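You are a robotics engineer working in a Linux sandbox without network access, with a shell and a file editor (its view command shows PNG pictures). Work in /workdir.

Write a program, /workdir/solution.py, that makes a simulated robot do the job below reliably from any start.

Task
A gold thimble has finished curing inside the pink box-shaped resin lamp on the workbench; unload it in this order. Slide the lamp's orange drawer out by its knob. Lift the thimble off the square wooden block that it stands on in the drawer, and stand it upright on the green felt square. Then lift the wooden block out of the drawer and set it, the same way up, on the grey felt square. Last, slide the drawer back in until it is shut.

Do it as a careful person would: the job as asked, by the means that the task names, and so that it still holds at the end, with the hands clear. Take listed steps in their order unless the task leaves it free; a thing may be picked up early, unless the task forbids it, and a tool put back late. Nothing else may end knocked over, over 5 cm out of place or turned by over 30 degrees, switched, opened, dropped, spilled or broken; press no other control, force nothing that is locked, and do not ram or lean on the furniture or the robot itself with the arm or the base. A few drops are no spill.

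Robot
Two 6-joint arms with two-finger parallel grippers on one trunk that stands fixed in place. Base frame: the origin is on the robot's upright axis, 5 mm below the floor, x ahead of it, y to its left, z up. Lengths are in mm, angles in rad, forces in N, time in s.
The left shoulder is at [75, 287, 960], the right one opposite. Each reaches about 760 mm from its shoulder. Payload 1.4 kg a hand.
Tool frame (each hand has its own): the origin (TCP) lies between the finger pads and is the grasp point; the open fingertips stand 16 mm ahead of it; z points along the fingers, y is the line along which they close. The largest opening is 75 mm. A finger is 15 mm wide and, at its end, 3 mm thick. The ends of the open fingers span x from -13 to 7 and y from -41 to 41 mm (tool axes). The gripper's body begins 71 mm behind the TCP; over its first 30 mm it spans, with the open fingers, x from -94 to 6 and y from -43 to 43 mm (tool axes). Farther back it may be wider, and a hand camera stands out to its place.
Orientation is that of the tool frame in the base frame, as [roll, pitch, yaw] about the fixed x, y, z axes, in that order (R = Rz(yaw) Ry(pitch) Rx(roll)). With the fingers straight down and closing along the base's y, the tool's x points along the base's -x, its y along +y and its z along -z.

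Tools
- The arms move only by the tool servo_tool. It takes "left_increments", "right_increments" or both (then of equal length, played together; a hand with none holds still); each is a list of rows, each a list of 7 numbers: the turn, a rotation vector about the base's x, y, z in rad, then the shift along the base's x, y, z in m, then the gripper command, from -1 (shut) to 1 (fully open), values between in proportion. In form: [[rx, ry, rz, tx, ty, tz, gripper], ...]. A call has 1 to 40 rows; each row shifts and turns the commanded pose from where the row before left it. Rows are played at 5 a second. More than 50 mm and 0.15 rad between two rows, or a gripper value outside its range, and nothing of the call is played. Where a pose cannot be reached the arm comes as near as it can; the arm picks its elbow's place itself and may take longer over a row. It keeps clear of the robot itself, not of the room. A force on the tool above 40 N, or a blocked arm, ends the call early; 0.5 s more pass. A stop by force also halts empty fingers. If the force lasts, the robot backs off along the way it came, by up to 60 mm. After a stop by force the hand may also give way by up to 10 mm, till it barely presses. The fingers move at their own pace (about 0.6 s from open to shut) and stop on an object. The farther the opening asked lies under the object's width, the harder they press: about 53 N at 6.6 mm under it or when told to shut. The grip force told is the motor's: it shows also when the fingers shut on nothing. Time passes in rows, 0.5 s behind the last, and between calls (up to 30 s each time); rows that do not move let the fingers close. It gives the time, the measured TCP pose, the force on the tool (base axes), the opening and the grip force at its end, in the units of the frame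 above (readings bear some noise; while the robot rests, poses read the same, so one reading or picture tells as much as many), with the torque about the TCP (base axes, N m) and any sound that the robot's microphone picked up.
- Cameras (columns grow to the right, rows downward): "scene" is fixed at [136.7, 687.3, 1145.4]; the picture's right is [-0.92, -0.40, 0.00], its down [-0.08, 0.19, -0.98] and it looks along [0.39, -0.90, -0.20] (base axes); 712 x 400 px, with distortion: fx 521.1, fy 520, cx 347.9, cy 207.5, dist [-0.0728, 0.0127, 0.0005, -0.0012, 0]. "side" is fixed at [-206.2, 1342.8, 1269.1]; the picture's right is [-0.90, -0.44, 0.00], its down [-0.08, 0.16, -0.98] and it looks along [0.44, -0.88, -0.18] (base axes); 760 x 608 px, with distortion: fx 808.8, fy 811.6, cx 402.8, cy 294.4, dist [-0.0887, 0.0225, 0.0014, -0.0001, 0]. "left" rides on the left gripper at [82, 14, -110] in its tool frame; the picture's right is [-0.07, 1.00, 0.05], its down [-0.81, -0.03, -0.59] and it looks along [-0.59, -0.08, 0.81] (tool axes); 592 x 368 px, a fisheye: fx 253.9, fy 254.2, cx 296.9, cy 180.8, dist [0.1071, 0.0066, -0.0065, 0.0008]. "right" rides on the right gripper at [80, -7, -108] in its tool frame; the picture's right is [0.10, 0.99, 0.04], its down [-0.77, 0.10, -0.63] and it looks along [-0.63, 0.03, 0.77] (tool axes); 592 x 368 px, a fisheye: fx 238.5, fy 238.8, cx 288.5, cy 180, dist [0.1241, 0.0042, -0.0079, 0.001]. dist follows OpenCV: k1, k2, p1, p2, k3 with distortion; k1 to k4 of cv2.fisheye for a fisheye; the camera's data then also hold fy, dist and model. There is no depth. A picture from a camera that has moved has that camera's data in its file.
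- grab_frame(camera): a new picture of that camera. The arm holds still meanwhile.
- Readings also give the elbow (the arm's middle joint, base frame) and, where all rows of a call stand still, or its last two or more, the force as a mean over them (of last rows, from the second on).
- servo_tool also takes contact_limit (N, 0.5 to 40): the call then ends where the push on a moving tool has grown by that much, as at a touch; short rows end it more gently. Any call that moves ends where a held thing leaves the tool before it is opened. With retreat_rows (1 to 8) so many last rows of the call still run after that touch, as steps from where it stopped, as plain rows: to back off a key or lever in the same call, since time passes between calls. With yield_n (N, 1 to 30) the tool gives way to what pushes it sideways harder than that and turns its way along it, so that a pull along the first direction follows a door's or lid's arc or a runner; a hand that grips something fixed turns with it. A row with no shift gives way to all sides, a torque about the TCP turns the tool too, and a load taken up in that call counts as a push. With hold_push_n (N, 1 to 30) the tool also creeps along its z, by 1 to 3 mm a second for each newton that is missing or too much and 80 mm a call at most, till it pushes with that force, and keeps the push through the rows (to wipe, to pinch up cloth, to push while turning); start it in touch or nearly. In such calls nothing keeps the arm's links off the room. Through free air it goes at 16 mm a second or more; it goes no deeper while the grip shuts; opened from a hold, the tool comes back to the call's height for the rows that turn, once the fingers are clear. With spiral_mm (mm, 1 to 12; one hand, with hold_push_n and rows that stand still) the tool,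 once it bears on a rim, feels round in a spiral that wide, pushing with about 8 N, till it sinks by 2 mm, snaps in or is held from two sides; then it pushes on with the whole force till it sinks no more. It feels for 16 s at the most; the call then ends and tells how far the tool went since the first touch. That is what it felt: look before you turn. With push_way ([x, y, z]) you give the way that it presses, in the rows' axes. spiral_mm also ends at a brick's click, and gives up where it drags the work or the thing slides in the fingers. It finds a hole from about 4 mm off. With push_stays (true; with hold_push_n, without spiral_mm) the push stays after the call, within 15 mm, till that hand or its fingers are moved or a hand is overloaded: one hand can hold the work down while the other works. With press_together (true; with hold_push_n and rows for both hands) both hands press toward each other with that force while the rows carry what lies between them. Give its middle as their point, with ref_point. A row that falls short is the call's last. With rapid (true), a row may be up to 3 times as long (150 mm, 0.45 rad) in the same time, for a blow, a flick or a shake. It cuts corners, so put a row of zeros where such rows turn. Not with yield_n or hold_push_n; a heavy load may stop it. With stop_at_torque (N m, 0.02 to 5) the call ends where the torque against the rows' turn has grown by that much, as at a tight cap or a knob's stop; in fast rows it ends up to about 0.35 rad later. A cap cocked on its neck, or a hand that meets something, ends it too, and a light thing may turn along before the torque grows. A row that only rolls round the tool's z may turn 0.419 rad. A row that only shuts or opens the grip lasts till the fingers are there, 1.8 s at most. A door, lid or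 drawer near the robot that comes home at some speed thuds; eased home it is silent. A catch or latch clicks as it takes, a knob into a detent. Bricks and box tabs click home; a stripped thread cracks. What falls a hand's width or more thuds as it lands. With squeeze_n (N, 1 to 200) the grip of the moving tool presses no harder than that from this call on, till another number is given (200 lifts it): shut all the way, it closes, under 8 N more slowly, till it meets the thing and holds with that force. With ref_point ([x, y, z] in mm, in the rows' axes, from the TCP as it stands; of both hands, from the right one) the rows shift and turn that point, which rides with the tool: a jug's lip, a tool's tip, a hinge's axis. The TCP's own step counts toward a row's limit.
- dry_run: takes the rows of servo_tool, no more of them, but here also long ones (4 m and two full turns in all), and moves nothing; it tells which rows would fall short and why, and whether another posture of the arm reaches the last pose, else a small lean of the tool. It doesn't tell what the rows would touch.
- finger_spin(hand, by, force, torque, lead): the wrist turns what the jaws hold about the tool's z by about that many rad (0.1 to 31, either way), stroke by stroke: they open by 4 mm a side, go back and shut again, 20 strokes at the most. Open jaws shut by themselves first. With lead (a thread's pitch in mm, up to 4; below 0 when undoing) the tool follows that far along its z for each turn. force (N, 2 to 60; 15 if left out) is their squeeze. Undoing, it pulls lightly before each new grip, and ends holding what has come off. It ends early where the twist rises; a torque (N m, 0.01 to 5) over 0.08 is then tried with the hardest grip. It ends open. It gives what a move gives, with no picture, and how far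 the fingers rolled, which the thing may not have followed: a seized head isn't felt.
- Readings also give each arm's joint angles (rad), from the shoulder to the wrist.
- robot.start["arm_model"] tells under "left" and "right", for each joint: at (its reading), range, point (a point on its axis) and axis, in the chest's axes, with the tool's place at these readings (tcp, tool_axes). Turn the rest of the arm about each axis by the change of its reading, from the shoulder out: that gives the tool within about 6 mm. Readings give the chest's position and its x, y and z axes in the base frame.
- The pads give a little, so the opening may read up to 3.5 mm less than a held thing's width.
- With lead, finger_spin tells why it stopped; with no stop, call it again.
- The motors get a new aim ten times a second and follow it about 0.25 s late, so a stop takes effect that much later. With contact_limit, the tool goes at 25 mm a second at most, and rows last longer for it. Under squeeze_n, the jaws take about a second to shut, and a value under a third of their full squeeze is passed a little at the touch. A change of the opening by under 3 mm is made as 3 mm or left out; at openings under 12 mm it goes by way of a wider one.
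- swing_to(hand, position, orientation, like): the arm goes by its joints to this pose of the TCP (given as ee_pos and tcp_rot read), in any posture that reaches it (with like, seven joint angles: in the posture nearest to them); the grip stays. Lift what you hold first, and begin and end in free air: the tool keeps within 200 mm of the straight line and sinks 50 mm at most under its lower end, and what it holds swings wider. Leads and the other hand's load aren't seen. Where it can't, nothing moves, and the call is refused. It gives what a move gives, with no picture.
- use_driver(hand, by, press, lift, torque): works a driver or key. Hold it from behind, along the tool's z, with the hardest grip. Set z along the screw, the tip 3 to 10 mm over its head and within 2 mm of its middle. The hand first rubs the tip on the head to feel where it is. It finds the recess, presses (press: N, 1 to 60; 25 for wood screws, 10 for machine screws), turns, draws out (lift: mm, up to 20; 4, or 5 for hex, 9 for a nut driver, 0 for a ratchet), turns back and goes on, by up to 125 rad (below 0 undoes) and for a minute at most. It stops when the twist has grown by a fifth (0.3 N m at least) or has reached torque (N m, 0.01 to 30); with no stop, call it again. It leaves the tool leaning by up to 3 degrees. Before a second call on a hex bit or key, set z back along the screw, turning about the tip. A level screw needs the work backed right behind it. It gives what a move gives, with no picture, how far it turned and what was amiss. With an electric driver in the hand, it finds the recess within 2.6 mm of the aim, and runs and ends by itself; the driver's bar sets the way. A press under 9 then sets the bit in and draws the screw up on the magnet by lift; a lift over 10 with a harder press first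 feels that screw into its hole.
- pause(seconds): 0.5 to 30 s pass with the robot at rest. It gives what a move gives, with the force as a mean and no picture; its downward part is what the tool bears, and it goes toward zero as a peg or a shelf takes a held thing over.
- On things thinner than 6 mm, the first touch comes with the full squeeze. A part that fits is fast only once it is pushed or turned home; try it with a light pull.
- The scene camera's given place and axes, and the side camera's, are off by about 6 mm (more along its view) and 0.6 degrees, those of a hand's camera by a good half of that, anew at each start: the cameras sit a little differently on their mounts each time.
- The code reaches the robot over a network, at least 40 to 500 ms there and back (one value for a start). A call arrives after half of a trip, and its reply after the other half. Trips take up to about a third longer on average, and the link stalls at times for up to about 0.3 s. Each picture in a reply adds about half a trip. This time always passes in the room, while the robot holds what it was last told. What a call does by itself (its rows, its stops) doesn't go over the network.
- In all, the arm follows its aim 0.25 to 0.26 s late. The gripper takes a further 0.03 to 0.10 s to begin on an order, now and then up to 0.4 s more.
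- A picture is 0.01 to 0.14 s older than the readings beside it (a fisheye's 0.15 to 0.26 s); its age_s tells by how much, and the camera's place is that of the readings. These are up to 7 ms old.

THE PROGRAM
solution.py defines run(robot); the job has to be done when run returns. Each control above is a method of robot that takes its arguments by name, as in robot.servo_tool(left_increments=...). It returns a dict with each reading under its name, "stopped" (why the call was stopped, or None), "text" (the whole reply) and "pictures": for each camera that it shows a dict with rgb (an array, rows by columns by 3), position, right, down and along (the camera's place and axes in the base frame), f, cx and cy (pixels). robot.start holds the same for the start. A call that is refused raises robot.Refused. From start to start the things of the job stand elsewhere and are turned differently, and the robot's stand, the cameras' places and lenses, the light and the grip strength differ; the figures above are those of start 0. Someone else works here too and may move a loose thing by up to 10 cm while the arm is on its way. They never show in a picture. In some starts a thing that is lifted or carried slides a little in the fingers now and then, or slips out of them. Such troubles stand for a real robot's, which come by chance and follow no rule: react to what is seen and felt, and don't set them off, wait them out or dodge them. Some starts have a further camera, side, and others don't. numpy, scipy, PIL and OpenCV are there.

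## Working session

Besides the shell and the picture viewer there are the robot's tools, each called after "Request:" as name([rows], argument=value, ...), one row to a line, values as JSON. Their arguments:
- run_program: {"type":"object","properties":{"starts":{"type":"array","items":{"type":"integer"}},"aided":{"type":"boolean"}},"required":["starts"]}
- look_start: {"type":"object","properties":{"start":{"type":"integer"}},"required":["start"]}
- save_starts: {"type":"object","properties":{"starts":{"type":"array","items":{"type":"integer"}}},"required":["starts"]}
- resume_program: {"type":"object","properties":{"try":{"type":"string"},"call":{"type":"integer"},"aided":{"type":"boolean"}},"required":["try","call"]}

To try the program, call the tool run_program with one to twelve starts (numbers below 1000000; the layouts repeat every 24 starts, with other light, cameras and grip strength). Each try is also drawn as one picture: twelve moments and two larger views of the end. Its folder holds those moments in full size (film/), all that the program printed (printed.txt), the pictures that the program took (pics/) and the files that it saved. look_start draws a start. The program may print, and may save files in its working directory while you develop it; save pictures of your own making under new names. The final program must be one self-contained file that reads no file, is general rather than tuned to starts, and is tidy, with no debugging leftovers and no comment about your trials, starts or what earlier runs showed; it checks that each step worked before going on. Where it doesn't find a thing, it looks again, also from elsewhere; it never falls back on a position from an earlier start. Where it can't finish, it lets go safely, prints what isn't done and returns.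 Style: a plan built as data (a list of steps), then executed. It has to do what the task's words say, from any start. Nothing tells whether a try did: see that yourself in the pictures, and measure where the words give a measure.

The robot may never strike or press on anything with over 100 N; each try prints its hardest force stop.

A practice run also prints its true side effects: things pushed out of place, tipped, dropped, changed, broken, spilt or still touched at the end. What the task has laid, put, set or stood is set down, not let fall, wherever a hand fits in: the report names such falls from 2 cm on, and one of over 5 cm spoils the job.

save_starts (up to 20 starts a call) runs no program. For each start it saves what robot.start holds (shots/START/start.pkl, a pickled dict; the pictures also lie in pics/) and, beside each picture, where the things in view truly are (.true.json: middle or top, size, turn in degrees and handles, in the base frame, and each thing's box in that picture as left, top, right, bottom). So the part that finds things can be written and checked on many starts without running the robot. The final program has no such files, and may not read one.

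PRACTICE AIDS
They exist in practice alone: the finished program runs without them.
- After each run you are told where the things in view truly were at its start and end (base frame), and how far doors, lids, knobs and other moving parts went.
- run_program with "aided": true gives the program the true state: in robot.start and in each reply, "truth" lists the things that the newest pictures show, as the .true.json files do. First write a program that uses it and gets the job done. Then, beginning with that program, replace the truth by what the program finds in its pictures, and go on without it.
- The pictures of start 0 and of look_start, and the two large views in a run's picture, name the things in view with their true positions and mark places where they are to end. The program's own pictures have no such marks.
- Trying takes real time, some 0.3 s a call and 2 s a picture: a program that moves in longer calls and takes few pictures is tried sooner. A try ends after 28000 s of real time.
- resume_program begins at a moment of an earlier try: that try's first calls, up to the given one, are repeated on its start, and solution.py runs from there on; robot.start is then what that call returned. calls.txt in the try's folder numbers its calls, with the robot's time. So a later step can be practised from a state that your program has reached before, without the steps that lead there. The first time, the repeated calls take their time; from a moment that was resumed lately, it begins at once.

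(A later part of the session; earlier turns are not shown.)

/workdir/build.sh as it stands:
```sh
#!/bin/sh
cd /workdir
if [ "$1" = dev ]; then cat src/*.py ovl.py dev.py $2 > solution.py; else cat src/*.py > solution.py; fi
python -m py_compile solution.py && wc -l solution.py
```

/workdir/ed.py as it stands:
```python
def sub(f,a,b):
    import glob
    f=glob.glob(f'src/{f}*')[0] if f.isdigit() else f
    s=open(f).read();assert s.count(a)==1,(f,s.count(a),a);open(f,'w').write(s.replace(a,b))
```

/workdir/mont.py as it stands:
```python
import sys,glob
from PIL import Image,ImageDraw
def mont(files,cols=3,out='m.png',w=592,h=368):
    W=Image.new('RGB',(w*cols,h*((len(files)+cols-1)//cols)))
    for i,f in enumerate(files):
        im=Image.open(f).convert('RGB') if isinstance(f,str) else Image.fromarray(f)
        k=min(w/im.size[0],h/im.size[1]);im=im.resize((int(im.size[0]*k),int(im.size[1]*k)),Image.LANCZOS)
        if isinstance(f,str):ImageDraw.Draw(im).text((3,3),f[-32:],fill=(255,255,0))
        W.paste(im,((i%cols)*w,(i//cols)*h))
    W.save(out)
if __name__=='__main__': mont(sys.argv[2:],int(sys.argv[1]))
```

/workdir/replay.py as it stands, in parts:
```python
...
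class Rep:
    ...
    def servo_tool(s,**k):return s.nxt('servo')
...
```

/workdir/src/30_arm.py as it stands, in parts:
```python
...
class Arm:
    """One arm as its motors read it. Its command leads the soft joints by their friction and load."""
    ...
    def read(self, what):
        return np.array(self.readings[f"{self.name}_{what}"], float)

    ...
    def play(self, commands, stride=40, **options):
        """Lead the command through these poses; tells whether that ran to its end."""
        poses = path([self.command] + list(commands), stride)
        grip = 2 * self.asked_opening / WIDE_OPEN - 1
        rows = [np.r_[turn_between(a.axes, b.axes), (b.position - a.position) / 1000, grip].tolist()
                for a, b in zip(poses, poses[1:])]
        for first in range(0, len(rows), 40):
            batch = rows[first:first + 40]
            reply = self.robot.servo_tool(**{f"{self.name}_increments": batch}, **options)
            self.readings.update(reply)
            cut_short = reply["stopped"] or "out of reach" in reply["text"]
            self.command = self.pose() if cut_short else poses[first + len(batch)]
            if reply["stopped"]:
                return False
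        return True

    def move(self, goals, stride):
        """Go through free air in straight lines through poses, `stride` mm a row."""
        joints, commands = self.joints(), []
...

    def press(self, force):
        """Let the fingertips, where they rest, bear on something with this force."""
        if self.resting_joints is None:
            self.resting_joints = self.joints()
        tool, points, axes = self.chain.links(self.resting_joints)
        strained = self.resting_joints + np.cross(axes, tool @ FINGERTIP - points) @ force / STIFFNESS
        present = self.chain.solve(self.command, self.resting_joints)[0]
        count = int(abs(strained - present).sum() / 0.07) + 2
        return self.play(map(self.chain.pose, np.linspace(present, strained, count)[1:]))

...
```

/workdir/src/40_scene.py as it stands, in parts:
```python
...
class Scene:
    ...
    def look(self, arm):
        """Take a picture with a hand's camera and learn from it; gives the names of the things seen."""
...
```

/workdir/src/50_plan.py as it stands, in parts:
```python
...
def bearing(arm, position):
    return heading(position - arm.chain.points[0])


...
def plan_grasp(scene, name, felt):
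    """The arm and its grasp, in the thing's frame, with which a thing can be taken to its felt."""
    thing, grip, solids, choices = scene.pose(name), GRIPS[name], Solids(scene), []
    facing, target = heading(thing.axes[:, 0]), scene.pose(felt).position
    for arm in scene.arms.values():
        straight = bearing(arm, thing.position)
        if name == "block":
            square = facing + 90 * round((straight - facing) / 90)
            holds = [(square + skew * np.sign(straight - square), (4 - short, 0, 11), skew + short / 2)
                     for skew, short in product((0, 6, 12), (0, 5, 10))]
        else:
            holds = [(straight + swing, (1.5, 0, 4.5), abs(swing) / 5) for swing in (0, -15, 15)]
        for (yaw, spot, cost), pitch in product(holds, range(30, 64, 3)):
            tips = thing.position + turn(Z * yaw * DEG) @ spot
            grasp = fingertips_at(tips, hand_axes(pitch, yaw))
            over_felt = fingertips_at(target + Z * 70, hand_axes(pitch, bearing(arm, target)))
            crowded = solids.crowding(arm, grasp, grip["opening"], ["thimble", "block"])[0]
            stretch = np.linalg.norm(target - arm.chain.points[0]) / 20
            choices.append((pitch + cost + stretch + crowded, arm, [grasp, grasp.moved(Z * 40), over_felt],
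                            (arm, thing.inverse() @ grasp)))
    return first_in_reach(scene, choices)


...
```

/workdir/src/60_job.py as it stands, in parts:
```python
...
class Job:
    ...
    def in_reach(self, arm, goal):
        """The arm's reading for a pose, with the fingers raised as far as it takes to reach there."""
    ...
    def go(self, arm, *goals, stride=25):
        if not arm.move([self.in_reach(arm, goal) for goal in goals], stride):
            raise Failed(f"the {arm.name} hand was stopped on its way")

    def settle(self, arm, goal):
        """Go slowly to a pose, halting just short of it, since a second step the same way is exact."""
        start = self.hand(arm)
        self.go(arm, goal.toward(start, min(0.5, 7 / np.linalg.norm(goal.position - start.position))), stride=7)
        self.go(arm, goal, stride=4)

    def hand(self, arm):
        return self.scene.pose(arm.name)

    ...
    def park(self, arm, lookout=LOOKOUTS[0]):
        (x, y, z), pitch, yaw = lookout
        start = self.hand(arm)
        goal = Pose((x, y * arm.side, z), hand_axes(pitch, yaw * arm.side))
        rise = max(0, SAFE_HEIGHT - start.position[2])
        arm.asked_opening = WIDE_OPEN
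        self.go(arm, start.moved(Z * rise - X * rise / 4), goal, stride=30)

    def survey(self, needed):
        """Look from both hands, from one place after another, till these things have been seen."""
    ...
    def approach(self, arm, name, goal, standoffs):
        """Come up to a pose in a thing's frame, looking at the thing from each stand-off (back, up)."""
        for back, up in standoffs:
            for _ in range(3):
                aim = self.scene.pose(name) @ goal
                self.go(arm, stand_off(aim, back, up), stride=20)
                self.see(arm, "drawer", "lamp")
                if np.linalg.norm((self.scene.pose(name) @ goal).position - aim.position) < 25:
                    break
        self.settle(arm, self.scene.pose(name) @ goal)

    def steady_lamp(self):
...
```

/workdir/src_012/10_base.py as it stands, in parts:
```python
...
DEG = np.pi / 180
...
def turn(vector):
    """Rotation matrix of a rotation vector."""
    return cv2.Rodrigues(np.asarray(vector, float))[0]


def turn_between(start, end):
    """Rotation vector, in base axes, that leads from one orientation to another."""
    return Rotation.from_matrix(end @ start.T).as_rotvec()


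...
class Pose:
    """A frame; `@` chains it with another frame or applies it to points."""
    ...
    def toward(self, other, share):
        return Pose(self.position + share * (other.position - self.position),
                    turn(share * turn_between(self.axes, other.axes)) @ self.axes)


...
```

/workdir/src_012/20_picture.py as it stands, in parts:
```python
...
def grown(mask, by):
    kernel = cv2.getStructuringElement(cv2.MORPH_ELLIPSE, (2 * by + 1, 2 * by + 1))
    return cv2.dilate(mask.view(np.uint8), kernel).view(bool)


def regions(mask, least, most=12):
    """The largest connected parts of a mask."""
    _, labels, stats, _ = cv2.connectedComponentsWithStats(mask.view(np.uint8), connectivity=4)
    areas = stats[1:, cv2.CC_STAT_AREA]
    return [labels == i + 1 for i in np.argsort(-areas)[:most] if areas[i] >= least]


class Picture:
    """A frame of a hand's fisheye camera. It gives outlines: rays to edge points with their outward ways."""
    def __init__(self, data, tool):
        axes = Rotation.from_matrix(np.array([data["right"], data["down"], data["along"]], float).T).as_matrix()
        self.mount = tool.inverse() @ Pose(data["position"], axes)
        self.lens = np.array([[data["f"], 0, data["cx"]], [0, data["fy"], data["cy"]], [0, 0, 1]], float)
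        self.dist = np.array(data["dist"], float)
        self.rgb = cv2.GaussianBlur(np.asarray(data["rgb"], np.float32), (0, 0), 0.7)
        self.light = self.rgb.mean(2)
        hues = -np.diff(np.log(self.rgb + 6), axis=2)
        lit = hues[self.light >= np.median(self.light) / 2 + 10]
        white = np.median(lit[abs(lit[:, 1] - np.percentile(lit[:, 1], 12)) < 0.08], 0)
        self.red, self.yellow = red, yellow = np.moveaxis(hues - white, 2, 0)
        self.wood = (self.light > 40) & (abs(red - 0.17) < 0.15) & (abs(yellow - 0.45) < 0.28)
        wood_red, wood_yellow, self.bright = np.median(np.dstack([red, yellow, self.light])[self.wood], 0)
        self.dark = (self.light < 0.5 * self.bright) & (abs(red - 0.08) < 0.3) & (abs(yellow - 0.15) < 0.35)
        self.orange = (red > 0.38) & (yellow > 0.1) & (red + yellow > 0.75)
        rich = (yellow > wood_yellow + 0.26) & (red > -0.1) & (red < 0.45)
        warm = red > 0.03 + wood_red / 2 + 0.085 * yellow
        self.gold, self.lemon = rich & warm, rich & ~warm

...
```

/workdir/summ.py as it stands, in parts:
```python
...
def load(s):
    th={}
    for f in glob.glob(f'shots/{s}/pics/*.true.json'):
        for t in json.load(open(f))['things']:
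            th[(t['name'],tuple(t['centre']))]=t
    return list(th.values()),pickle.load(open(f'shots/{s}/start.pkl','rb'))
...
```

```bash
cd /workdir && cat > mk.py <<'E'
# mk.py RUN idx.. : picture + masks + chroma maps
import sys,glob,pickle
from mont import mont
for f in sorted(glob.glob('src/[12]*.py')):exec(compile(open(f).read(),f,'exec'))
ims=[]
for a in sys.argv[1:]:
    if '_' in a:run=a;L=pickle.load(open(f'runs/{a}/log.pkl','rb'))[1];continue
    c,d,F=L[int(a)];P=Picture(d,Pose());m=np.zeros_like(d['rgb'])+128
    for k,col in(('wood',(200,170,120)),('dark',(0,0,0)),('orange',(255,60,0)),('gold',(0,0,255)),('lemon',(255,255,0))):m[getattr(P,k)]=col
    cm=lambda v,a,b:cv2.applyColorMap(((v-a)/(b-a)*255).clip(0,255).astype(np.uint8),cv2.COLORMAP_TURBO)[...,::-1]
    ims+=[x[::-1,::-1].copy() for x in(d['rgb'],m,cm(P.red,-.3,1.2),cm(P.yellow,-.5,2))];print(run,a,'wood',np.median(P.red[P.wood]).round(2),np.median(P.yellow[P.wood]).round(2),P.bright.round())
mont(ims,4,w=480,h=298)
E
python mk.py 014_start26 0 10 12; grep -h -A1 'est thimble [lr]' /dev/null; for r in runs/01[234]_*; do grep -B2 -m1 'est thimble [lr]' $r/dev.txt | grep -o 'thimb [0-9.]* |' | tr -d '\n'; grep -m2 'grip . (0,)' $r/dev.txt | tail -1 | sed 's/  */ /g'; done
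```

```text
014_start26 0 wood 0.13 0.3 161.0
014_start26 10 wood 0.13 0.3 151.0
014_start26 12 wood 0.13 0.31 147.0
thimb 2.1 | grip l (0,) 16.6 16.0 moved [ 2.1 -1.9 -1.1]
thimb 1.1 | grip r (0,) 16.0 16.6 moved [ 1.7 1. -1. ]
thimb 1.2 | grip r (0,) 17.5 16.5 moved [ 1.8 0. -2. ]
thimb 1.0 | grip r (0,) 14.1 15.9 moved [ 2.3 1.3 -0.4]
 grip r (0,) 14.0 18.9 moved [2.2 0.4 0.1]
thimb 0.7 | grip r (0,) 14.3 19.5 moved [ 0.3 0.4 -2.1]
thimb 1.5 | grip r (0,) 16.4 16.8 moved [1.9 1. 0.2]
thimb 0.8 | grip l (0,) 15.2 16.5 moved [ 2.3 -0.1 -3.7]
thimb 2.3 | grip r (0,) 14.4 16.9 moved [-0.8 -0.3 0.3]
thimb 2.1 | grip r (0,) 14.8 16.7 moved [-0.4 -0.1 -0.5]
thimb 1.8 | grip r (0,) 14.6 16.1 moved [2.6 0.7 1.9]
thimb 1.0 | grip l (0,) 13.9 16.2 moved [0.2 0.1 0. ]
thimb 1.0 | grip r (0,) 17.5 16.5 moved [ 2.7 1.7 -2.8]
thimb 1.3 | grip r (0,) 17.1 16.2 moved [2.8 1.1 0.3]
thimb 0.6 | grip r (0,) 14.3 16.5 moved [ 0.8 0.3 -4.1]
 grip r (0,) 0.0 0.0 moved [1.2 0.6 0.4]
thimb 1.0 | grip r (0,) 16.3 16.8 moved [0.2 0.1 0.4]
 grip r (0,) 0.0 30.6 moved [-0.5 -1.2 -2.6]
 grip r (0,) 15.2 19.5 moved [2.2 1.3 2. ]
 grip r (0,) 0.0 40.1 moved [ 0.9 0.5 -5.2]
 grip l (0,) 16.4 16.3 moved [ 1.6 0. -1.5]
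```

View /workdir/m.png

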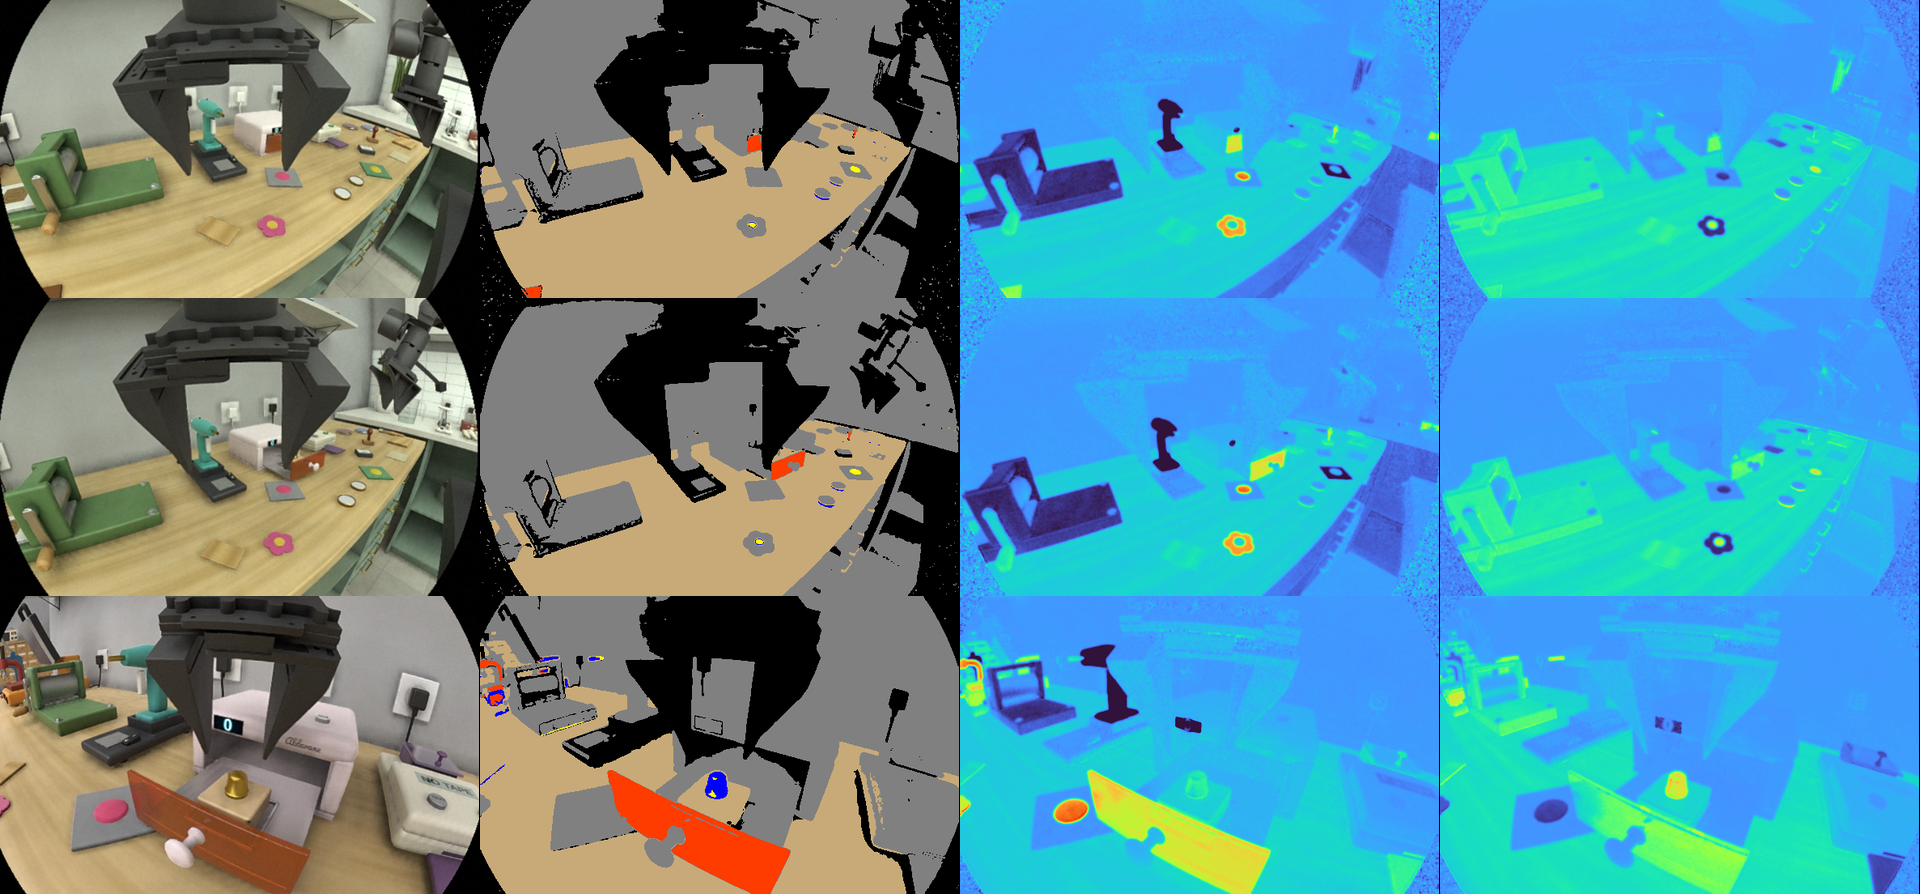

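```bash
cd /workdir && cat > e1.py <<'E'
from ed import sub
sub('30','''            cut_short = reply["stopped"] or "out of reach" in reply["text"]
            self.command = self.pose() if cut_short else poses[first + len(batch)]
            if reply["stopped"]:
                return False
        return True
''','''            if reply["stopped"]:
                self.command = self.pose()
                return False
        self.command = poses[-1]
        return True
''')
sub('30','''            batch = rows[first:first + 40]
            reply = self.robot.servo_tool(**{f"{self.name}_increments": batch}, **options)''','''            reply = self.robot.servo_tool(**{f"{self.name}_increments": rows[first:first + 40]}, **options)''')
sub('30','''    def press(self, force):''','''    def trim(self, goal):
        """Correct the reckoned command if a move through free air has ended far from its goal."""
        pose = self.pose()
        shift, spin = pose.position - goal.position, turn_between(goal.axes, pose.axes)
        if np.linalg.norm(shift) > 5 or np.linalg.norm(spin) > 1.5 * DEG:
            self.command = Pose(self.command.position + shift, turn(spin) @ self.command.axes)

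    def press(self, force):''')
sub('60','''goal, stride=30)
''','''goal, stride=30)
        arm.trim(self.in_reach(arm, goal))
''')
sub('20','''        self.orange = (red > 0.38) & (yellow > 0.1) & (red + yellow > 0.75)
''','''        self.orange = closed((red > 0.38) & (yellow > 0.1) & (red + yellow > 0.75), 2)
''')
sub('20','''def regions(''','''def closed(mask, by):
    return ~grown(~grown(mask, by), by)


def regions(''')
sub('50','''        straight = bearing(arm, thing.position)
        if name''','''        straight = bearing(arm, thing.position)
        if name''')
s=open('src/50_plan.py').read()
s=s.replace('''    for arm in scene.arms.values():
        straight = bearing(arm, thing''','''    for arm, pitch in product(scene.arms.values(), range(36, 64, 3)):
        straight = bearing(arm, thing''').replace('(1.5, 0, 4.5)','((pitch - 43) / 4, 0, 4.5)').replace('for (yaw, spot, cost), pitch in product(holds, range(30, 64, 3)):','for yaw, spot, cost in holds:')
open('src/50_plan.py','w').write(s)
s=open('src/60_job.py').read()
a=s.index('    def settle');b=s.index('    def hand(');s=s[:a]+s[b:]
s=s.replace('''        self.settle(arm, self.scene.pose(name) @ goal)
''','''        aim, start = self.scene.pose(name) @ goal, self.hand(arm)
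        self.go(arm, aim.toward(start, min(0.5, 8 / np.linalg.norm(aim.position - start.position))), stride=7)
        self.scene.look(arm)
        self.go(arm, self.scene.pose(name) @ goal, stride=4)
''')
open('src/60_job.py','w').write(s)
E
python e1.py; ./build.sh dev
```

```text
1057 solution.py
```

Request:
run_program(starts=[17,22,26,100,109,111,132,157])

```text
start 17: the program ran to its end; ended at 166 s after 112 calls; force stops 0; side effects: none; picture: runs/015_start17/film.png
truly, at the start (base frame, mm): resin lamp tray middle [680.0, -50.0, 874.0], slid to 0.0 (shut 0.0, open 105.0); thimble middle [686.0, -51.0, 904.0], turned -95.0 degrees; felt patch middle [492.0, -56.0, 858.0], turned -86.0 degrees; printing block middle [686.0, -51.0, 880.0], turned -95.0 degrees; felt patch middle [483.0, 98.0, 858.0], turned -48.0 degrees; resin pendant middle [405.0, -63.0, 859.0], turned -95.0 degrees; resin pendant middle [399.0, 3.0, 859.0], turned -126.0 degrees; felt flower middle [432.0, 199.0, 858.0], turned -93.0 degrees; tape cassette middle [428.0, -341.0, 863.0], turned -88.0 degrees; chipboard tag middle [402.0, -415.0, 857.0], turned -92.0 degrees; wooden tag middle [467.0, 322.0, 858.0], turned -37.0 degrees; label printer text key middle [630.0, -232.0, 907.0], slid to -0.0 (shut 0.0, open 3.0); rubber stamp middle [541.0, -405.0, 890.0], turned -153.0 degrees; label printer print key middle [624.0, -302.0, 907.0], slid to -0.0 (shut 0.0, open 3.0); resin lamp start key middle [671.0, -100.0, 947.0], slid to -0.0 (shut 0.0, open 3.0); glue gun dock power switch middle [631.0, 144.0, 880.0], turned to -10.0 degrees (shut -10.0, open 10.0)
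truly, at the end (base frame, mm): resin lamp tray middle [689.0, -47.0, 874.0], slid to 5.4 (shut 0.0, open 105.0); thimble middle [494.0, -55.0, 872.0], turned -112.0 degrees; felt patch middle [492.0, -56.0, 858.0], turned -86.0 degrees; printing block middle [488.0, 103.0, 873.0], turned -117.0 degrees; felt patch middle [483.0, 98.0, 858.0], turned -48.0 degrees; felt flower middle [432.0, 199.0, 858.0], turned -93.0 degrees; tape cassette middle [428.0, -341.0, 863.0], turned -88.0 degrees; wooden tag middle [467.0, 322.0, 858.0], turned -37.0 degrees; chipboard tag middle [402.0, -415.0, 857.0], turned -92.0 degrees; resin pendant middle [405.0, -63.0, 859.0], turned -95.0 degrees; rubber stamp middle [541.0, -405.0, 890.0], turned -153.0 degrees; label printer text key middle [630.0, -232.0, 907.0], slid to -0.0 (shut 0.0, open 3.0); label printer print key middle [624.0, -302.0, 907.0], slid to -0.0 (shut 0.0, open 3.0); resin pendant middle [399.0, 3.0, 859.0], turned -126.0 degrees; glue gun dock power switch middle [631.0, 144.0, 880.0], turned to -10.0 degrees (shut -10.0, open 10.0); glue gun trigger middle [684.0, 170.0, 955.0], slid to -0.0 (shut 0.0, open 9.0)
truly, parts that move: resin lamp tray slides from 0 (shut) to 105 (open) mm: 0 at the start, 0 to 101.7 on the way, 5.4 at the end; label printer text key slides from 0 (shut) to 3 (open) mm: -0 at the start, -0 to -0 on the way, -0 at the end; label printer print key slides from 0 (shut) to 3 (open) mm: -0 at the start, -0 to -0 on the way, -0 at the end; resin lamp start key slides from 0 (shut) to 3 (open) mm: -0 at the start, -0 to -0 on the way, -0 at the end; glue gun dock power switch turns from -10 (shut) to 10 (open) degrees: -10 at the start, -10 to -10 on the way, -10 at the end; glue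 gun trigger slides from 0 (shut) to 9 (open) mm: -0 at the start, -0 to -0 on the way, -0 at the end

start 22: the program ran to its end; ended at 156 s after 112 calls; force stops 0; side effects: none; picture: runs/015_start22/film.png
truly, at the start (base frame, mm): resin lamp tray middle [728.0, 61.0, 878.0], slid to 0.0 (shut 0.0, open 105.0); felt patch middle [546.0, -152.0, 862.0], turned 11.0 degrees; printing block middle [734.0, 61.0, 884.0], turned -86.0 degrees; felt patch middle [487.0, 158.0, 862.0], turned -77.0 degrees; resin pendant middle [443.0, 58.0, 863.0], turned -65.0 degrees; resin pendant middle [465.0, -8.0, 863.0], turned -57.0 degrees; felt flower middle [431.0, 264.0, 862.0], turned -87.0 degrees; wooden tag middle [433.0, 394.0, 862.0], turned -62.0 degrees; chipboard tag middle [493.0, -359.0, 861.0], turned -107.0 degrees; tape cassette middle [558.0, -297.0, 867.0], turned -139.0 degrees; glue gun dock power switch middle [649.0, 245.0, 884.0], turned to -10.0 degrees (shut -10.0, open 10.0)
truly, at the end (base frame, mm): resin lamp tray middle [729.0, 61.0, 878.0], slid to 0.0 (shut 0.0, open 105.0); thimble middle [550.0, -149.0, 876.0], turned -96.0 degrees; felt patch middle [546.0, -152.0, 862.0], turned 11.0 degrees; printing block middle [492.0, 159.0, 877.0], turned -108.0 degrees; felt patch middle [487.0, 158.0, 862.0], turned -77.0 degrees; felt flower middle [431.0, 264.0, 862.0], turned -87.0 degrees; wooden tag middle [433.0, 394.0, 862.0], turned -62.0 degrees; chipboard tag middle [493.0, -359.0, 861.0], turned -107.0 degrees; tape cassette middle [558.0, -297.0, 867.0], turned -139.0 degrees; resin pendant middle [443.0, 58.0, 863.0], turned -65.0 degrees; resin pendant middle [465.0, -8.0, 863.0], turned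 -57.0 degrees; glue gun dock power switch middle [649.0, 245.0, 884.0], turned to -10.0 degrees (shut -10.0, open 10.0); glue gun trigger middle [697.0, 279.0, 959.0], slid to -0.0 (shut 0.0, open 9.0); rubber stamp middle [617.0, -398.0, 894.0], turned -103.0 degrees; glue gun middle [722.0, 281.0, 948.0], turned -86.0 degrees; glue gun dock middle [692.0, 279.0, 879.0], turned -86.0 degrees
truly, parts that move: resin lamp tray slides from 0 (shut) to 105 (open) mm: 0 at the start, 0 to 99.2 on the way, 0 at the end; glue gun dock power switch turns from -10 (shut) to 10 (open) degrees: -10 at the start, -10 to -10 on the way, -10 at the end; glue gun trigger slides from 0 (shut) to 9 (open) mm: -0 at the start, -0 to -0 on the way, -0 at the end; resin lamp start key slides from 0 (shut) to 3 (open) mm: -0 at the start, -0 to -0 on the way, -0 at the end; embosser crank turns from 0 (shut) to 1080 (open) degrees: 0 at the start, 0 to 0 on the way, 0 at the end; label printer print key slides from 0 (shut) to 3 (open) mm: -0 at the start, -0 to -0 on the way, -0 at the end; label printer text key slides from 0 (shut) to 3 (open) mm: -0 at the start, -0 to -0 on the way, -0 at the end

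start 26: the program ran to its end; ended at 123 s after 69 calls; force stops 0; side effects: print block was dragged, not carried; picture: runs/015_start26/film.png
truly, at the start (base frame, mm): resin lamp tray middle [669.0, -110.0, 876.0], slid to 0.0 (shut 0.0, open 105.0); thimble middle [674.0, -111.0, 904.0], turned -95.0 degrees; felt patch middle [383.0, -257.0, 859.0], turned 39.0 degrees; printing block middle [674.0, -111.0, 882.0], turned -95.0 degrees; felt patch middle [520.0, 7.0, 859.0], turned 144.0 degrees; resin pendant middle [395.0, -140.0, 860.0], turned -41.0 degrees; felt flower middle [421.0, 135.0, 859.0], turned -96.0 degrees; resin pendant middle [392.0, -57.0, 860.0], turned -66.0 degrees; wooden tag middle [462.0, 216.0, 859.0], turned -62.0 degrees; tape cassette middle [460.0, -375.0, 865.0], turned -143.0 degrees; chipboard tag middle [353.0, -472.0, 858.0], turned -93.0 degrees; glue gun dock power switch middle [621.0, 85.0, 881.0], turned to -10.0 degrees (shut -10.0, open 10.0); label printer text key middle [619.0, -292.0, 908.0], slid to -0.0 (shut 0.0, open 3.0); resin lamp start key middle [660.0, -160.0, 948.0], slid to -0.0 (shut 0.0, open 3.0); label printer print key middle [613.0, -361.0, 908.0], slid to -0.0 (shut 0.0, open 3.0); glue gun trigger middle [673.0, 110.0, 956.0], slid to -0.0 (shut 0.0, open 9.0)
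truly, at the end (base frame, mm): resin lamp tray middle [627.0, -110.0, 876.0], slid to 39.9 (shut 0.0, open 105.0); thimble middle [386.0, -256.0, 873.0], turned -108.0 degrees; felt patch middle [383.0, -257.0, 859.0], turned 39.0 degrees; printing block middle [632.0, -109.0, 882.0], turned -94.0 degrees; felt patch middle [486.0, -25.0, 859.0], turned 145.0 degrees; wooden tag middle [462.0, 216.0, 859.0], turned -62.0 degrees; felt flower middle [421.0, 135.0, 859.0], turned -96.0 degrees; resin pendant middle [395.0, -140.0, 860.0], turned -41.0 degrees; tape cassette middle [460.0, -375.0, 865.0], turned -143.0 degrees; resin pendant middle [392.0, -57.0, 860.0], turned -66.0 degrees; label printer text key middle [619.0, -292.0, 908.0], slid to -0.0 (shut 0.0, open 3.0); chipboard tag middle [353.0, -472.0, 858.0], turned -93.0 degrees; label printer print key middle [613.0, -361.0, 908.0], slid to -0.0 (shut 0.0, open 3.0); glue gun dock power switch middle [621.0, 85.0, 881.0], turned to -10.0 degrees (shut -10.0, open 10.0); glue gun trigger middle [673.0, 110.0, 956.0], slid to -0.0 (shut 0.0, open 9.0); leather patch middle [445.0, 491.0, 859.0], turned -95.0 degrees
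truly, parts that move: resin lamp tray slides from 0 (shut) to 105 (open) mm: 0 at the start, 0 to 99.3 on the way, 39.9 at the end; glue gun dock power switch turns from -10 (shut) to 10 (open) degrees: -10 at the start, -10 to -10 on the way, -10 at the end; label printer text key slides from 0 (shut) to 3 (open) mm: -0 at the start, -0 to -0 on the way, -0 at the end; resin lamp start key slides from 0 (shut) to 3 (open) mm: -0 at the start, -0 to -0 on the way, -0 at the end; label printer print key slides from 0 (shut) to 3 (open) mm: -0 at the start, -0 to -0 on the way, -0 at the end; glue gun trigger slides from 0 (shut) to 9 (open) mm: -0 at the start, -0 to -0 on the way, -0 at the end; embosser crank turns from 0 (shut) to 1080 (open) degrees: 0 at the start, 0 to 0 on the way, 0 at the end

start 100: the program ran to its end; ended at 166 s after 119 calls; force stops 0; side effects: uv lamp was pushed out of place; uv lamp is still touched; picture: runs/015_start100/film.png
truly, at the start (base frame, mm): resin lamp tray middle [692.0, -113.0, 876.0], slid to 0.0 (shut 0.0, open 105.0); felt patch middle [446.0, -286.0, 860.0], turned 74.0 degrees; printing block middle [698.0, -113.0, 882.0], turned -96.0 degrees; felt patch middle [536.0, 5.0, 860.0], turned -12.0 degrees; resin pendant middle [405.0, -127.0, 860.0], turned -72.0 degrees; resin pendant middle [414.0, -58.0, 860.0], turned -124.0 degrees; felt flower middle [436.0, 127.0, 859.0], turned -92.0 degrees; wooden tag middle [444.0, 252.0, 859.0], turned -66.0 degrees; tape cassette middle [436.0, -430.0, 865.0], turned -106.0 degrees; label printer text key middle [638.0, -293.0, 908.0], slid to -0.0 (shut 0.0, open 3.0); chipboard tag middle [410.0, -510.0, 858.0], turned -100.0 degrees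; resin lamp start key middle [682.0, -162.0, 948.0], slid to -0.0 (shut 0.0, open 3.0); label printer print key middle [631.0, -363.0, 909.0], slid to -0.0 (shut 0.0, open 3.0); glue gun dock power switch middle [648.0, 83.0, 881.0], turned to -10.0 degrees (shut -10.0, open 10.0); glue gun trigger middle [702.0, 107.0, 956.0], slid to -0.0 (shut 0.0, open 9.0); rubber stamp middle [501.0, -544.0, 892.0], turned -69.0 degrees
truly, at the end (base frame, mm): resin lamp tray middle [687.0, -56.0, 876.0], slid to 83.7 (shut 0.0, open 105.0); thimble middle [448.0, -288.0, 874.0], turned -124.0 degrees; felt patch middle [446.0, -286.0, 860.0], turned 74.0 degrees; printing block middle [536.0, 1.0, 875.0], turned -88.0 degrees; felt patch middle [537.0, 6.0, 860.0], turned -12.0 degrees; resin lamp start key middle [772.0, -97.0, 949.0], slid to -0.0 (shut 0.0, open 3.0); resin lamp middle [806.0, -43.0, 902.0], turned -84.0 degrees; glue gun dock power switch middle [649.0, 84.0, 881.0], turned to -10.0 degrees (shut -10.0, open 10.0); glue gun trigger middle [701.0, 112.0, 956.0], slid to -0.0 (shut 0.0, open 9.0); glue gun middle [726.0, 110.0, 946.0], turned -93.0 degrees; glue gun dock middle [696.0, 112.0, 877.0], turned -93.0 degrees; resin pendant middle [405.0, -127.0, 860.0], turned -72.0 degrees; resin lamp cord middle [930.0, -84.0, 884.0]; glue gun dock cord middle [890.0, 104.0, 876.0]; resin pendant middle [414.0, -58.0, 860.0], turned -124.0 degrees; label printer text key middle [638.0, -293.0, 908.0], slid to -0.0 (shut 0.0, open 3.0)
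truly, parts that move: resin lamp tray slides from 0 (shut) to 105 (open) mm: 0 at the start, 0 to 95.1 on the way, 83.7 at the end; label printer text key slides from 0 (shut) to 3 (open) mm: -0 at the start, -0 to -0 on the way, -0 at the end; resin lamp start key slides from 0 (shut) to 3 (open) mm: -0 at the start, -0 to -0 on the way, -0 at the end; label printer print key slides from 0 (shut) to 3 (open) mm: -0 at the start, -0 to -0 on the way, -0 at the end; glue gun dock power switch turns from -10 (shut) to 10 (open) degrees: -10 at the start, -10 to -10 on the way, -10 at the end; glue gun trigger slides from 0 (shut) to 9 (open) mm: -0 at the start, -0 to -0 on the way, -0 at the end; embosser crank turns from 0 (shut) to 1080 (open) degrees: 0 at the start, 0 to 0 on the way, 0 at the end

start 109: the program ran to its end; ended at 150 s after 112 calls; force stops 0; side effects: none; picture: runs/015_start109/film.png
truly, at the start (base frame, mm): resin lamp tray middle [671.0, 57.0, 871.0], slid to 0.0 (shut 0.0, open 105.0); felt patch middle [407.0, -197.0, 854.0], turned -136.0 degrees; printing block middle [677.0, 57.0, 877.0], turned -88.0 degrees; felt patch middle [486.0, 258.0, 854.0], turned 105.0 degrees; resin pendant middle [387.0, 72.0, 855.0], turned -67.0 degrees; felt flower middle [380.0, 271.0, 854.0], turned -92.0 degrees; resin pendant middle [394.0, -5.0, 855.0], turned -135.0 degrees; wooden tag middle [414.0, 359.0, 854.0], turned -95.0 degrees; glue gun dock power switch middle [601.0, 245.0, 876.0], turned to -10.0 degrees (shut -10.0, open 10.0); tape cassette middle [520.0, -250.0, 860.0], turned -109.0 degrees; chipboard tag middle [441.0, -375.0, 853.0], turned -64.0 degrees; glue gun trigger middle [650.0,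 276.0, 951.0], slid to -0.0 (shut 0.0, open 9.0); glue gun dock middle [645.0, 276.0, 872.0], turned -88.0 degrees; resin lamp start key middle [669.0, 7.0, 943.0], slid to -0.0 (shut 0.0, open 3.0); glue gun middle [675.0, 277.0, 941.0], turned -88.0 degrees; label printer text key middle [643.0, -129.0, 903.0], slid to -0.0 (shut 0.0, open 3.0)
truly, at the end (base frame, mm): resin lamp tray middle [671.0, 57.0, 871.0], slid to 0.0 (shut 0.0, open 105.0); thimble middle [408.0, -196.0, 869.0], turned -106.0 degrees; felt patch middle [407.0, -197.0, 854.0], turned -136.0 degrees; printing block middle [488.0, 260.0, 869.0], turned -96.0 degrees; felt patch middle [486.0, 258.0, 854.0], turned 105.0 degrees; felt flower middle [380.0, 271.0, 854.0], turned -92.0 degrees; wooden tag middle [414.0, 359.0, 854.0], turned -95.0 degrees; tape cassette middle [520.0, -250.0, 860.0], turned -109.0 degrees; chipboard tag middle [441.0, -375.0, 853.0], turned -64.0 degrees; resin pendant middle [387.0, 72.0, 855.0], turned -67.0 degrees; glue gun dock power switch middle [601.0, 245.0, 876.0], turned to -10.0 degrees (shut -10.0, open 10.0); glue gun trigger middle [650.0, 276.0, 951.0], slid to -0.0 (shut 0.0, open 9.0); rubber stamp middle [593.0, -334.0, 887.0], turned -78.0 degrees; resin pendant middle [394.0, -5.0, 855.0], turned -135.0 degrees; label printer print key middle [645.0, -199.0, 903.0], slid to -0.0 (shut 0.0, open 3.0); glue gun middle [675.0, 277.0, 941.0], turned -88.0 degrees
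truly, parts that move: resin lamp tray slides from 0 (shut) to 105 (open) mm: 0 at the start, 0 to 98.4 on the way, 0 at the end; glue gun dock power switch turns from -10 (shut) to 10 (open) degrees: -10 at the start, -10 to -10 on the way, -10 at the end; glue gun trigger slides from 0 (shut) to 9 (open) mm: -0 at the start, -0 to -0 on the way, -0 at the end; resin lamp start key slides from 0 (shut) to 3 (open) mm: -0 at the start, -0 to -0 on the way, -0 at the end; label printer text key slides from 0 (shut) to 3 (open) mm: -0 at the start, -0 to -0 on the way, -0 at the end; label printer print key slides from 0 (shut) to 3 (open) mm: -0 at the start, -0 to -0 on the way, -0 at the end

start 111: the program ran to its end; ended at 163 s after 112 calls; force stops 0; side effects: none; picture: runs/015_start111/film.png
truly, at the start (base frame, mm): resin lamp tray middle [724.0, -68.0, 881.0], slid to 0.0 (shut 0.0, open 105.0); felt patch middle [452.0, -193.0, 865.0], turned -10.0 degrees; printing block middle [729.0, -68.0, 887.0], turned -94.0 degrees; felt patch middle [463.0, 72.0, 865.0], turned 73.0 degrees; resin pendant middle [441.0, -94.0, 866.0], turned -107.0 degrees; resin pendant middle [448.0, -21.0, 866.0], turned -66.0 degrees; felt flower middle [472.0, 179.0, 865.0], turned -96.0 degrees; tape cassette middle [480.0, -360.0, 870.0], turned -135.0 degrees; wooden tag middle [524.0, 259.0, 865.0], turned -108.0 degrees; chipboard tag middle [427.0, -442.0, 864.0], turned -88.0 degrees; label printer text key middle [676.0, -250.0, 914.0], slid to -0.0 (shut 0.0, open 3.0); resin lamp start key middle [716.0, -118.0, 954.0], slid to -0.0 (shut 0.0, open 3.0); label printer print key middle [671.0, -320.0, 914.0], slid to -0.0 (shut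 0.0, open 3.0); glue gun dock power switch middle [673.0, 126.0, 887.0], turned to -10.0 degrees (shut -10.0, open 10.0)
truly, at the end (base frame, mm): resin lamp tray middle [724.0, -67.0, 881.0], slid to 0.0 (shut 0.0, open 105.0); thimble middle [456.0, -193.0, 879.0], turned -102.0 degrees; felt patch middle [452.0, -192.0, 865.0], turned -10.0 degrees; printing block middle [463.0, 76.0, 880.0], turned -47.0 degrees; felt patch middle [463.0, 72.0, 865.0], turned 73.0 degrees; felt flower middle [472.0, 179.0, 865.0], turned -96.0 degrees; wooden tag middle [524.0, 259.0, 865.0], turned -108.0 degrees; tape cassette middle [480.0, -360.0, 870.0], turned -135.0 degrees; resin pendant middle [441.0, -94.0, 866.0], turned -107.0 degrees; chipboard tag middle [427.0, -442.0, 864.0], turned -88.0 degrees; resin pendant middle [448.0, -21.0, 866.0], turned -66.0 degrees; label printer text key middle [676.0, -250.0, 914.0], slid to -0.0 (shut 0.0, open 3.0); label printer print key middle [671.0, -320.0, 914.0], slid to -0.0 (shut 0.0, open 3.0); rubber stamp middle [605.0, -453.0, 897.0], turned -112.0 degrees; glue gun dock power switch middle [673.0, 126.0, 887.0], turned to -10.0 degrees (shut -10.0, open 10.0); glue gun trigger middle [726.0, 152.0, 962.0], slid to -0.0 (shut 0.0, open 9.0)
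truly, parts that move: resin lamp tray slides from 0 (shut) to 105 (open) mm: 0 at the start, 0 to 100.5 on the way, 0 at the end; label printer text key slides from 0 (shut) to 3 (open) mm: -0 at the start, -0 to -0 on the way, -0 at the end; resin lamp start key slides from 0 (shut) to 3 (open) mm: -0 at the start, -0 to -0 on the way, -0 at the end; label printer print key slides from 0 (shut) to 3 (open) mm: -0 at the start, -0 to -0 on the way, -0 at the end; glue gun dock power switch turns from -10 (shut) to 10 (open) degrees: -10 at the start, -10 to -10 on the way, -10 at the end; glue gun trigger slides from 0 (shut) to 9 (open) mm: -0 at the start, -0 to -0 on the way, -0 at the end; embosser crank turns from 0 (shut) to 1080 (open) degrees: 0 at the start, 0 to 0 on the way, 0 at the end

start 132: the program ran to its end; ended at 135 s after 70 calls; force stops 0; side effects: none; picture: runs/015_start132/film.png
truly, at the start (base frame, mm): resin lamp tray middle [752.0, -35.0, 879.0], slid to 0.0 (shut 0.0, open 105.0); thimble middle [757.0, -35.0, 907.0], turned -88.0 degrees; felt patch middle [559.0, -244.0, 862.0], turned -104.0 degrees; printing block middle [757.0, -35.0, 885.0], turned -88.0 degrees; felt patch middle [589.0, 60.0, 862.0], turned 138.0 degrees; resin pendant middle [475.0, -96.0, 863.0], turned -66.0 degrees; resin pendant middle [471.0, -15.0, 863.0], turned -66.0 degrees; felt flower middle [476.0, 177.0, 862.0], turned -93.0 degrees; wooden tag middle [494.0, 312.0, 862.0], turned -71.0 degrees; tape cassette middle [559.0, -384.0, 868.0], turned -52.0 degrees; chipboard tag middle [489.0, -459.0, 861.0], turned -96.0 degrees; label printer text key middle [723.0, -221.0, 911.0], slid to -0.0 (shut 0.0, open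 3.0)
truly, at the end (base frame, mm): resin lamp tray middle [652.0, -38.0, 879.0], slid to 99.4 (shut 0.0, open 105.0); thimble middle [565.0, -246.0, 875.0], turned -102.0 degrees; felt patch middle [559.0, -244.0, 862.0], turned -104.0 degrees; printing block middle [655.0, -35.0, 885.0], turned -90.0 degrees; felt patch middle [589.0, 60.0, 862.0], turned 138.0 degrees; felt flower middle [476.0, 177.0, 862.0], turned -93.0 degrees; wooden tag middle [494.0, 312.0, 862.0], turned -71.0 degrees; resin pendant middle [475.0, -96.0, 863.0], turned -66.0 degrees; tape cassette middle [559.0, -384.0, 868.0], turned -52.0 degrees; resin pendant middle [471.0, -15.0, 863.0], turned -66.0 degrees; chipboard tag middle [489.0, -459.0, 861.0], turned -96.0 degrees; leather patch middle [459.0, 536.0, 862.0], turned -88.0 degrees; glue gun dock power switch middle [681.0, 152.0, 884.0], turned to -10.0 degrees (shut -10.0, open 10.0); rubber stamp middle [602.0, -470.0, 895.0], turned -144.0 degrees; label printer text key middle [723.0, -221.0, 911.0], slid to -0.0 (shut 0.0, open 3.0); label printer print key middle [725.0, -291.0, 911.0], slid to -0.0 (shut 0.0, open 3.0)
truly, parts that move: resin lamp tray slides from 0 (shut) to 105 (open) mm: 0 at the start, 0 to 99.5 on the way, 99.4 at the end; label printer text key slides from 0 (shut) to 3 (open) mm: -0 at the start, -0 to -0 on the way, -0 at the end; glue gun dock power switch turns from -10 (shut) to 10 (open) degrees: -10 at the start, -10 to -10 on the way, -10 at the end; glue gun trigger slides from 0 (shut) to 9 (open) mm: -0 at the start, -0 to -0 on the way, -0 at the end; embosser crank turns from 0 (shut) to 1080 (open) degrees: 0 at the start, 0 to 0 on the way, 0 at the end; resin lamp start key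 slides from 0 (shut) to 3 (open) mm: -0 at the start, -0 to -0 on the way, -0 at the end; label printer print key slides from 0 (shut) to 3 (open) mm: -0 at the start, -0 to -0 on the way, -0 at the end

start 157: the program ran to its end; ended at 168 s after 112 calls; force stops 0; side effects: none; picture: runs/015_start157/film.png
truly, at the start (base frame, mm): resin lamp tray middle [671.0, 57.0, 871.0], slid to 0.0 (shut 0.0, open 105.0); thimble middle [677.0, 57.0, 900.0], turned -88.0 degrees; felt patch middle [407.0, -197.0, 854.0], turned -136.0 degrees; printing block middle [677.0, 57.0, 877.0], turned -88.0 degrees; felt patch middle [486.0, 258.0, 854.0], turned 105.0 degrees; felt flower middle [380.0, 271.0, 854.0], turned -92.0 degrees; resin pendant middle [387.0, 72.0, 855.0], turned -67.0 degrees; resin pendant middle [394.0, -5.0, 855.0], turned -135.0 degrees; wooden tag middle [414.0, 359.0, 854.0], turned -95.0 degrees; tape cassette middle [520.0, -250.0, 860.0], turned -109.0 degrees; chipboard tag middle [441.0, -375.0, 853.0], turned -64.0 degrees; glue gun dock power switch middle [601.0, 245.0, 876.0], turned to -10.0 degrees (shut -10.0, open 10.0); label printer text key middle [643.0, -129.0, 903.0], slid to -0.0 (shut 0.0, open 3.0); label printer print key middle [645.0, -199.0, 903.0], slid to -0.0 (shut 0.0, open 3.0); rubber stamp middle [593.0, -334.0, 887.0], turned -78.0 degrees; glue gun trigger middle [650.0, 276.0, 951.0], slid to -0.0 (shut 0.0, open 9.0)
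truly, at the end (base frame, mm): resin lamp tray middle [671.0, 57.0, 871.0], slid to 0.0 (shut 0.0, open 105.0); thimble middle [414.0, -196.0, 869.0], turned -99.0 degrees; felt patch middle [407.0, -197.0, 854.0], turned -136.0 degrees; printing block middle [482.0, 258.0, 869.0], turned -97.0 degrees; felt patch middle [486.0, 258.0, 854.0], turned 105.0 degrees; felt flower middle [380.0, 271.0, 854.0], turned -92.0 degrees; wooden tag middle [414.0, 359.0, 854.0], turned -95.0 degrees; tape cassette middle [520.0, -250.0, 860.0], turned -109.0 degrees; chipboard tag middle [441.0, -375.0, 853.0], turned -64.0 degrees; resin pendant middle [387.0, 72.0, 855.0], turned -67.0 degrees; glue gun dock power switch middle [601.0, 245.0, 876.0], turned to -10.0 degrees (shut -10.0, open 10.0); glue gun trigger middle [650.0, 276.0, 951.0], slid to -0.0 (shut 0.0, open 9.0); rubber stamp middle [593.0, -334.0, 887.0], turned -78.0 degrees; resin pendant middle [394.0, -5.0, 855.0], turned -135.0 degrees; label printer print key middle [645.0, -199.0, 903.0], slid to -0.0 (shut 0.0, open 3.0); glue gun middle [675.0, 277.0, 941.0], turned -88.0 degrees
truly, parts that move: resin lamp tray slides from 0 (shut) to 105 (open) mm: 0 at the start, 0 to 100 on the way, 0 at the end; glue gun dock power switch turns from -10 (shut) to 10 (open) degrees: -10 at the start, -10 to -10 on the way, -10 at the end; label printer text key slides from 0 (shut) to 3 (open) mm: -0 at the start, -0 to -0 on the way, -0 at the end; label printer print key slides from 0 (shut) to 3 (open) mm: -0 at the start, -0 to -0 on the way, -0 at the end; glue gun trigger slides from 0 (shut) to 9 (open) mm: -0 at the start, -0 to -0 on the way, -0 at the end; resin lamp start key slides from 0 (shut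) to 3 (open) mm: -0 at the start, -0 to -0 on the way, -0 at the end
```

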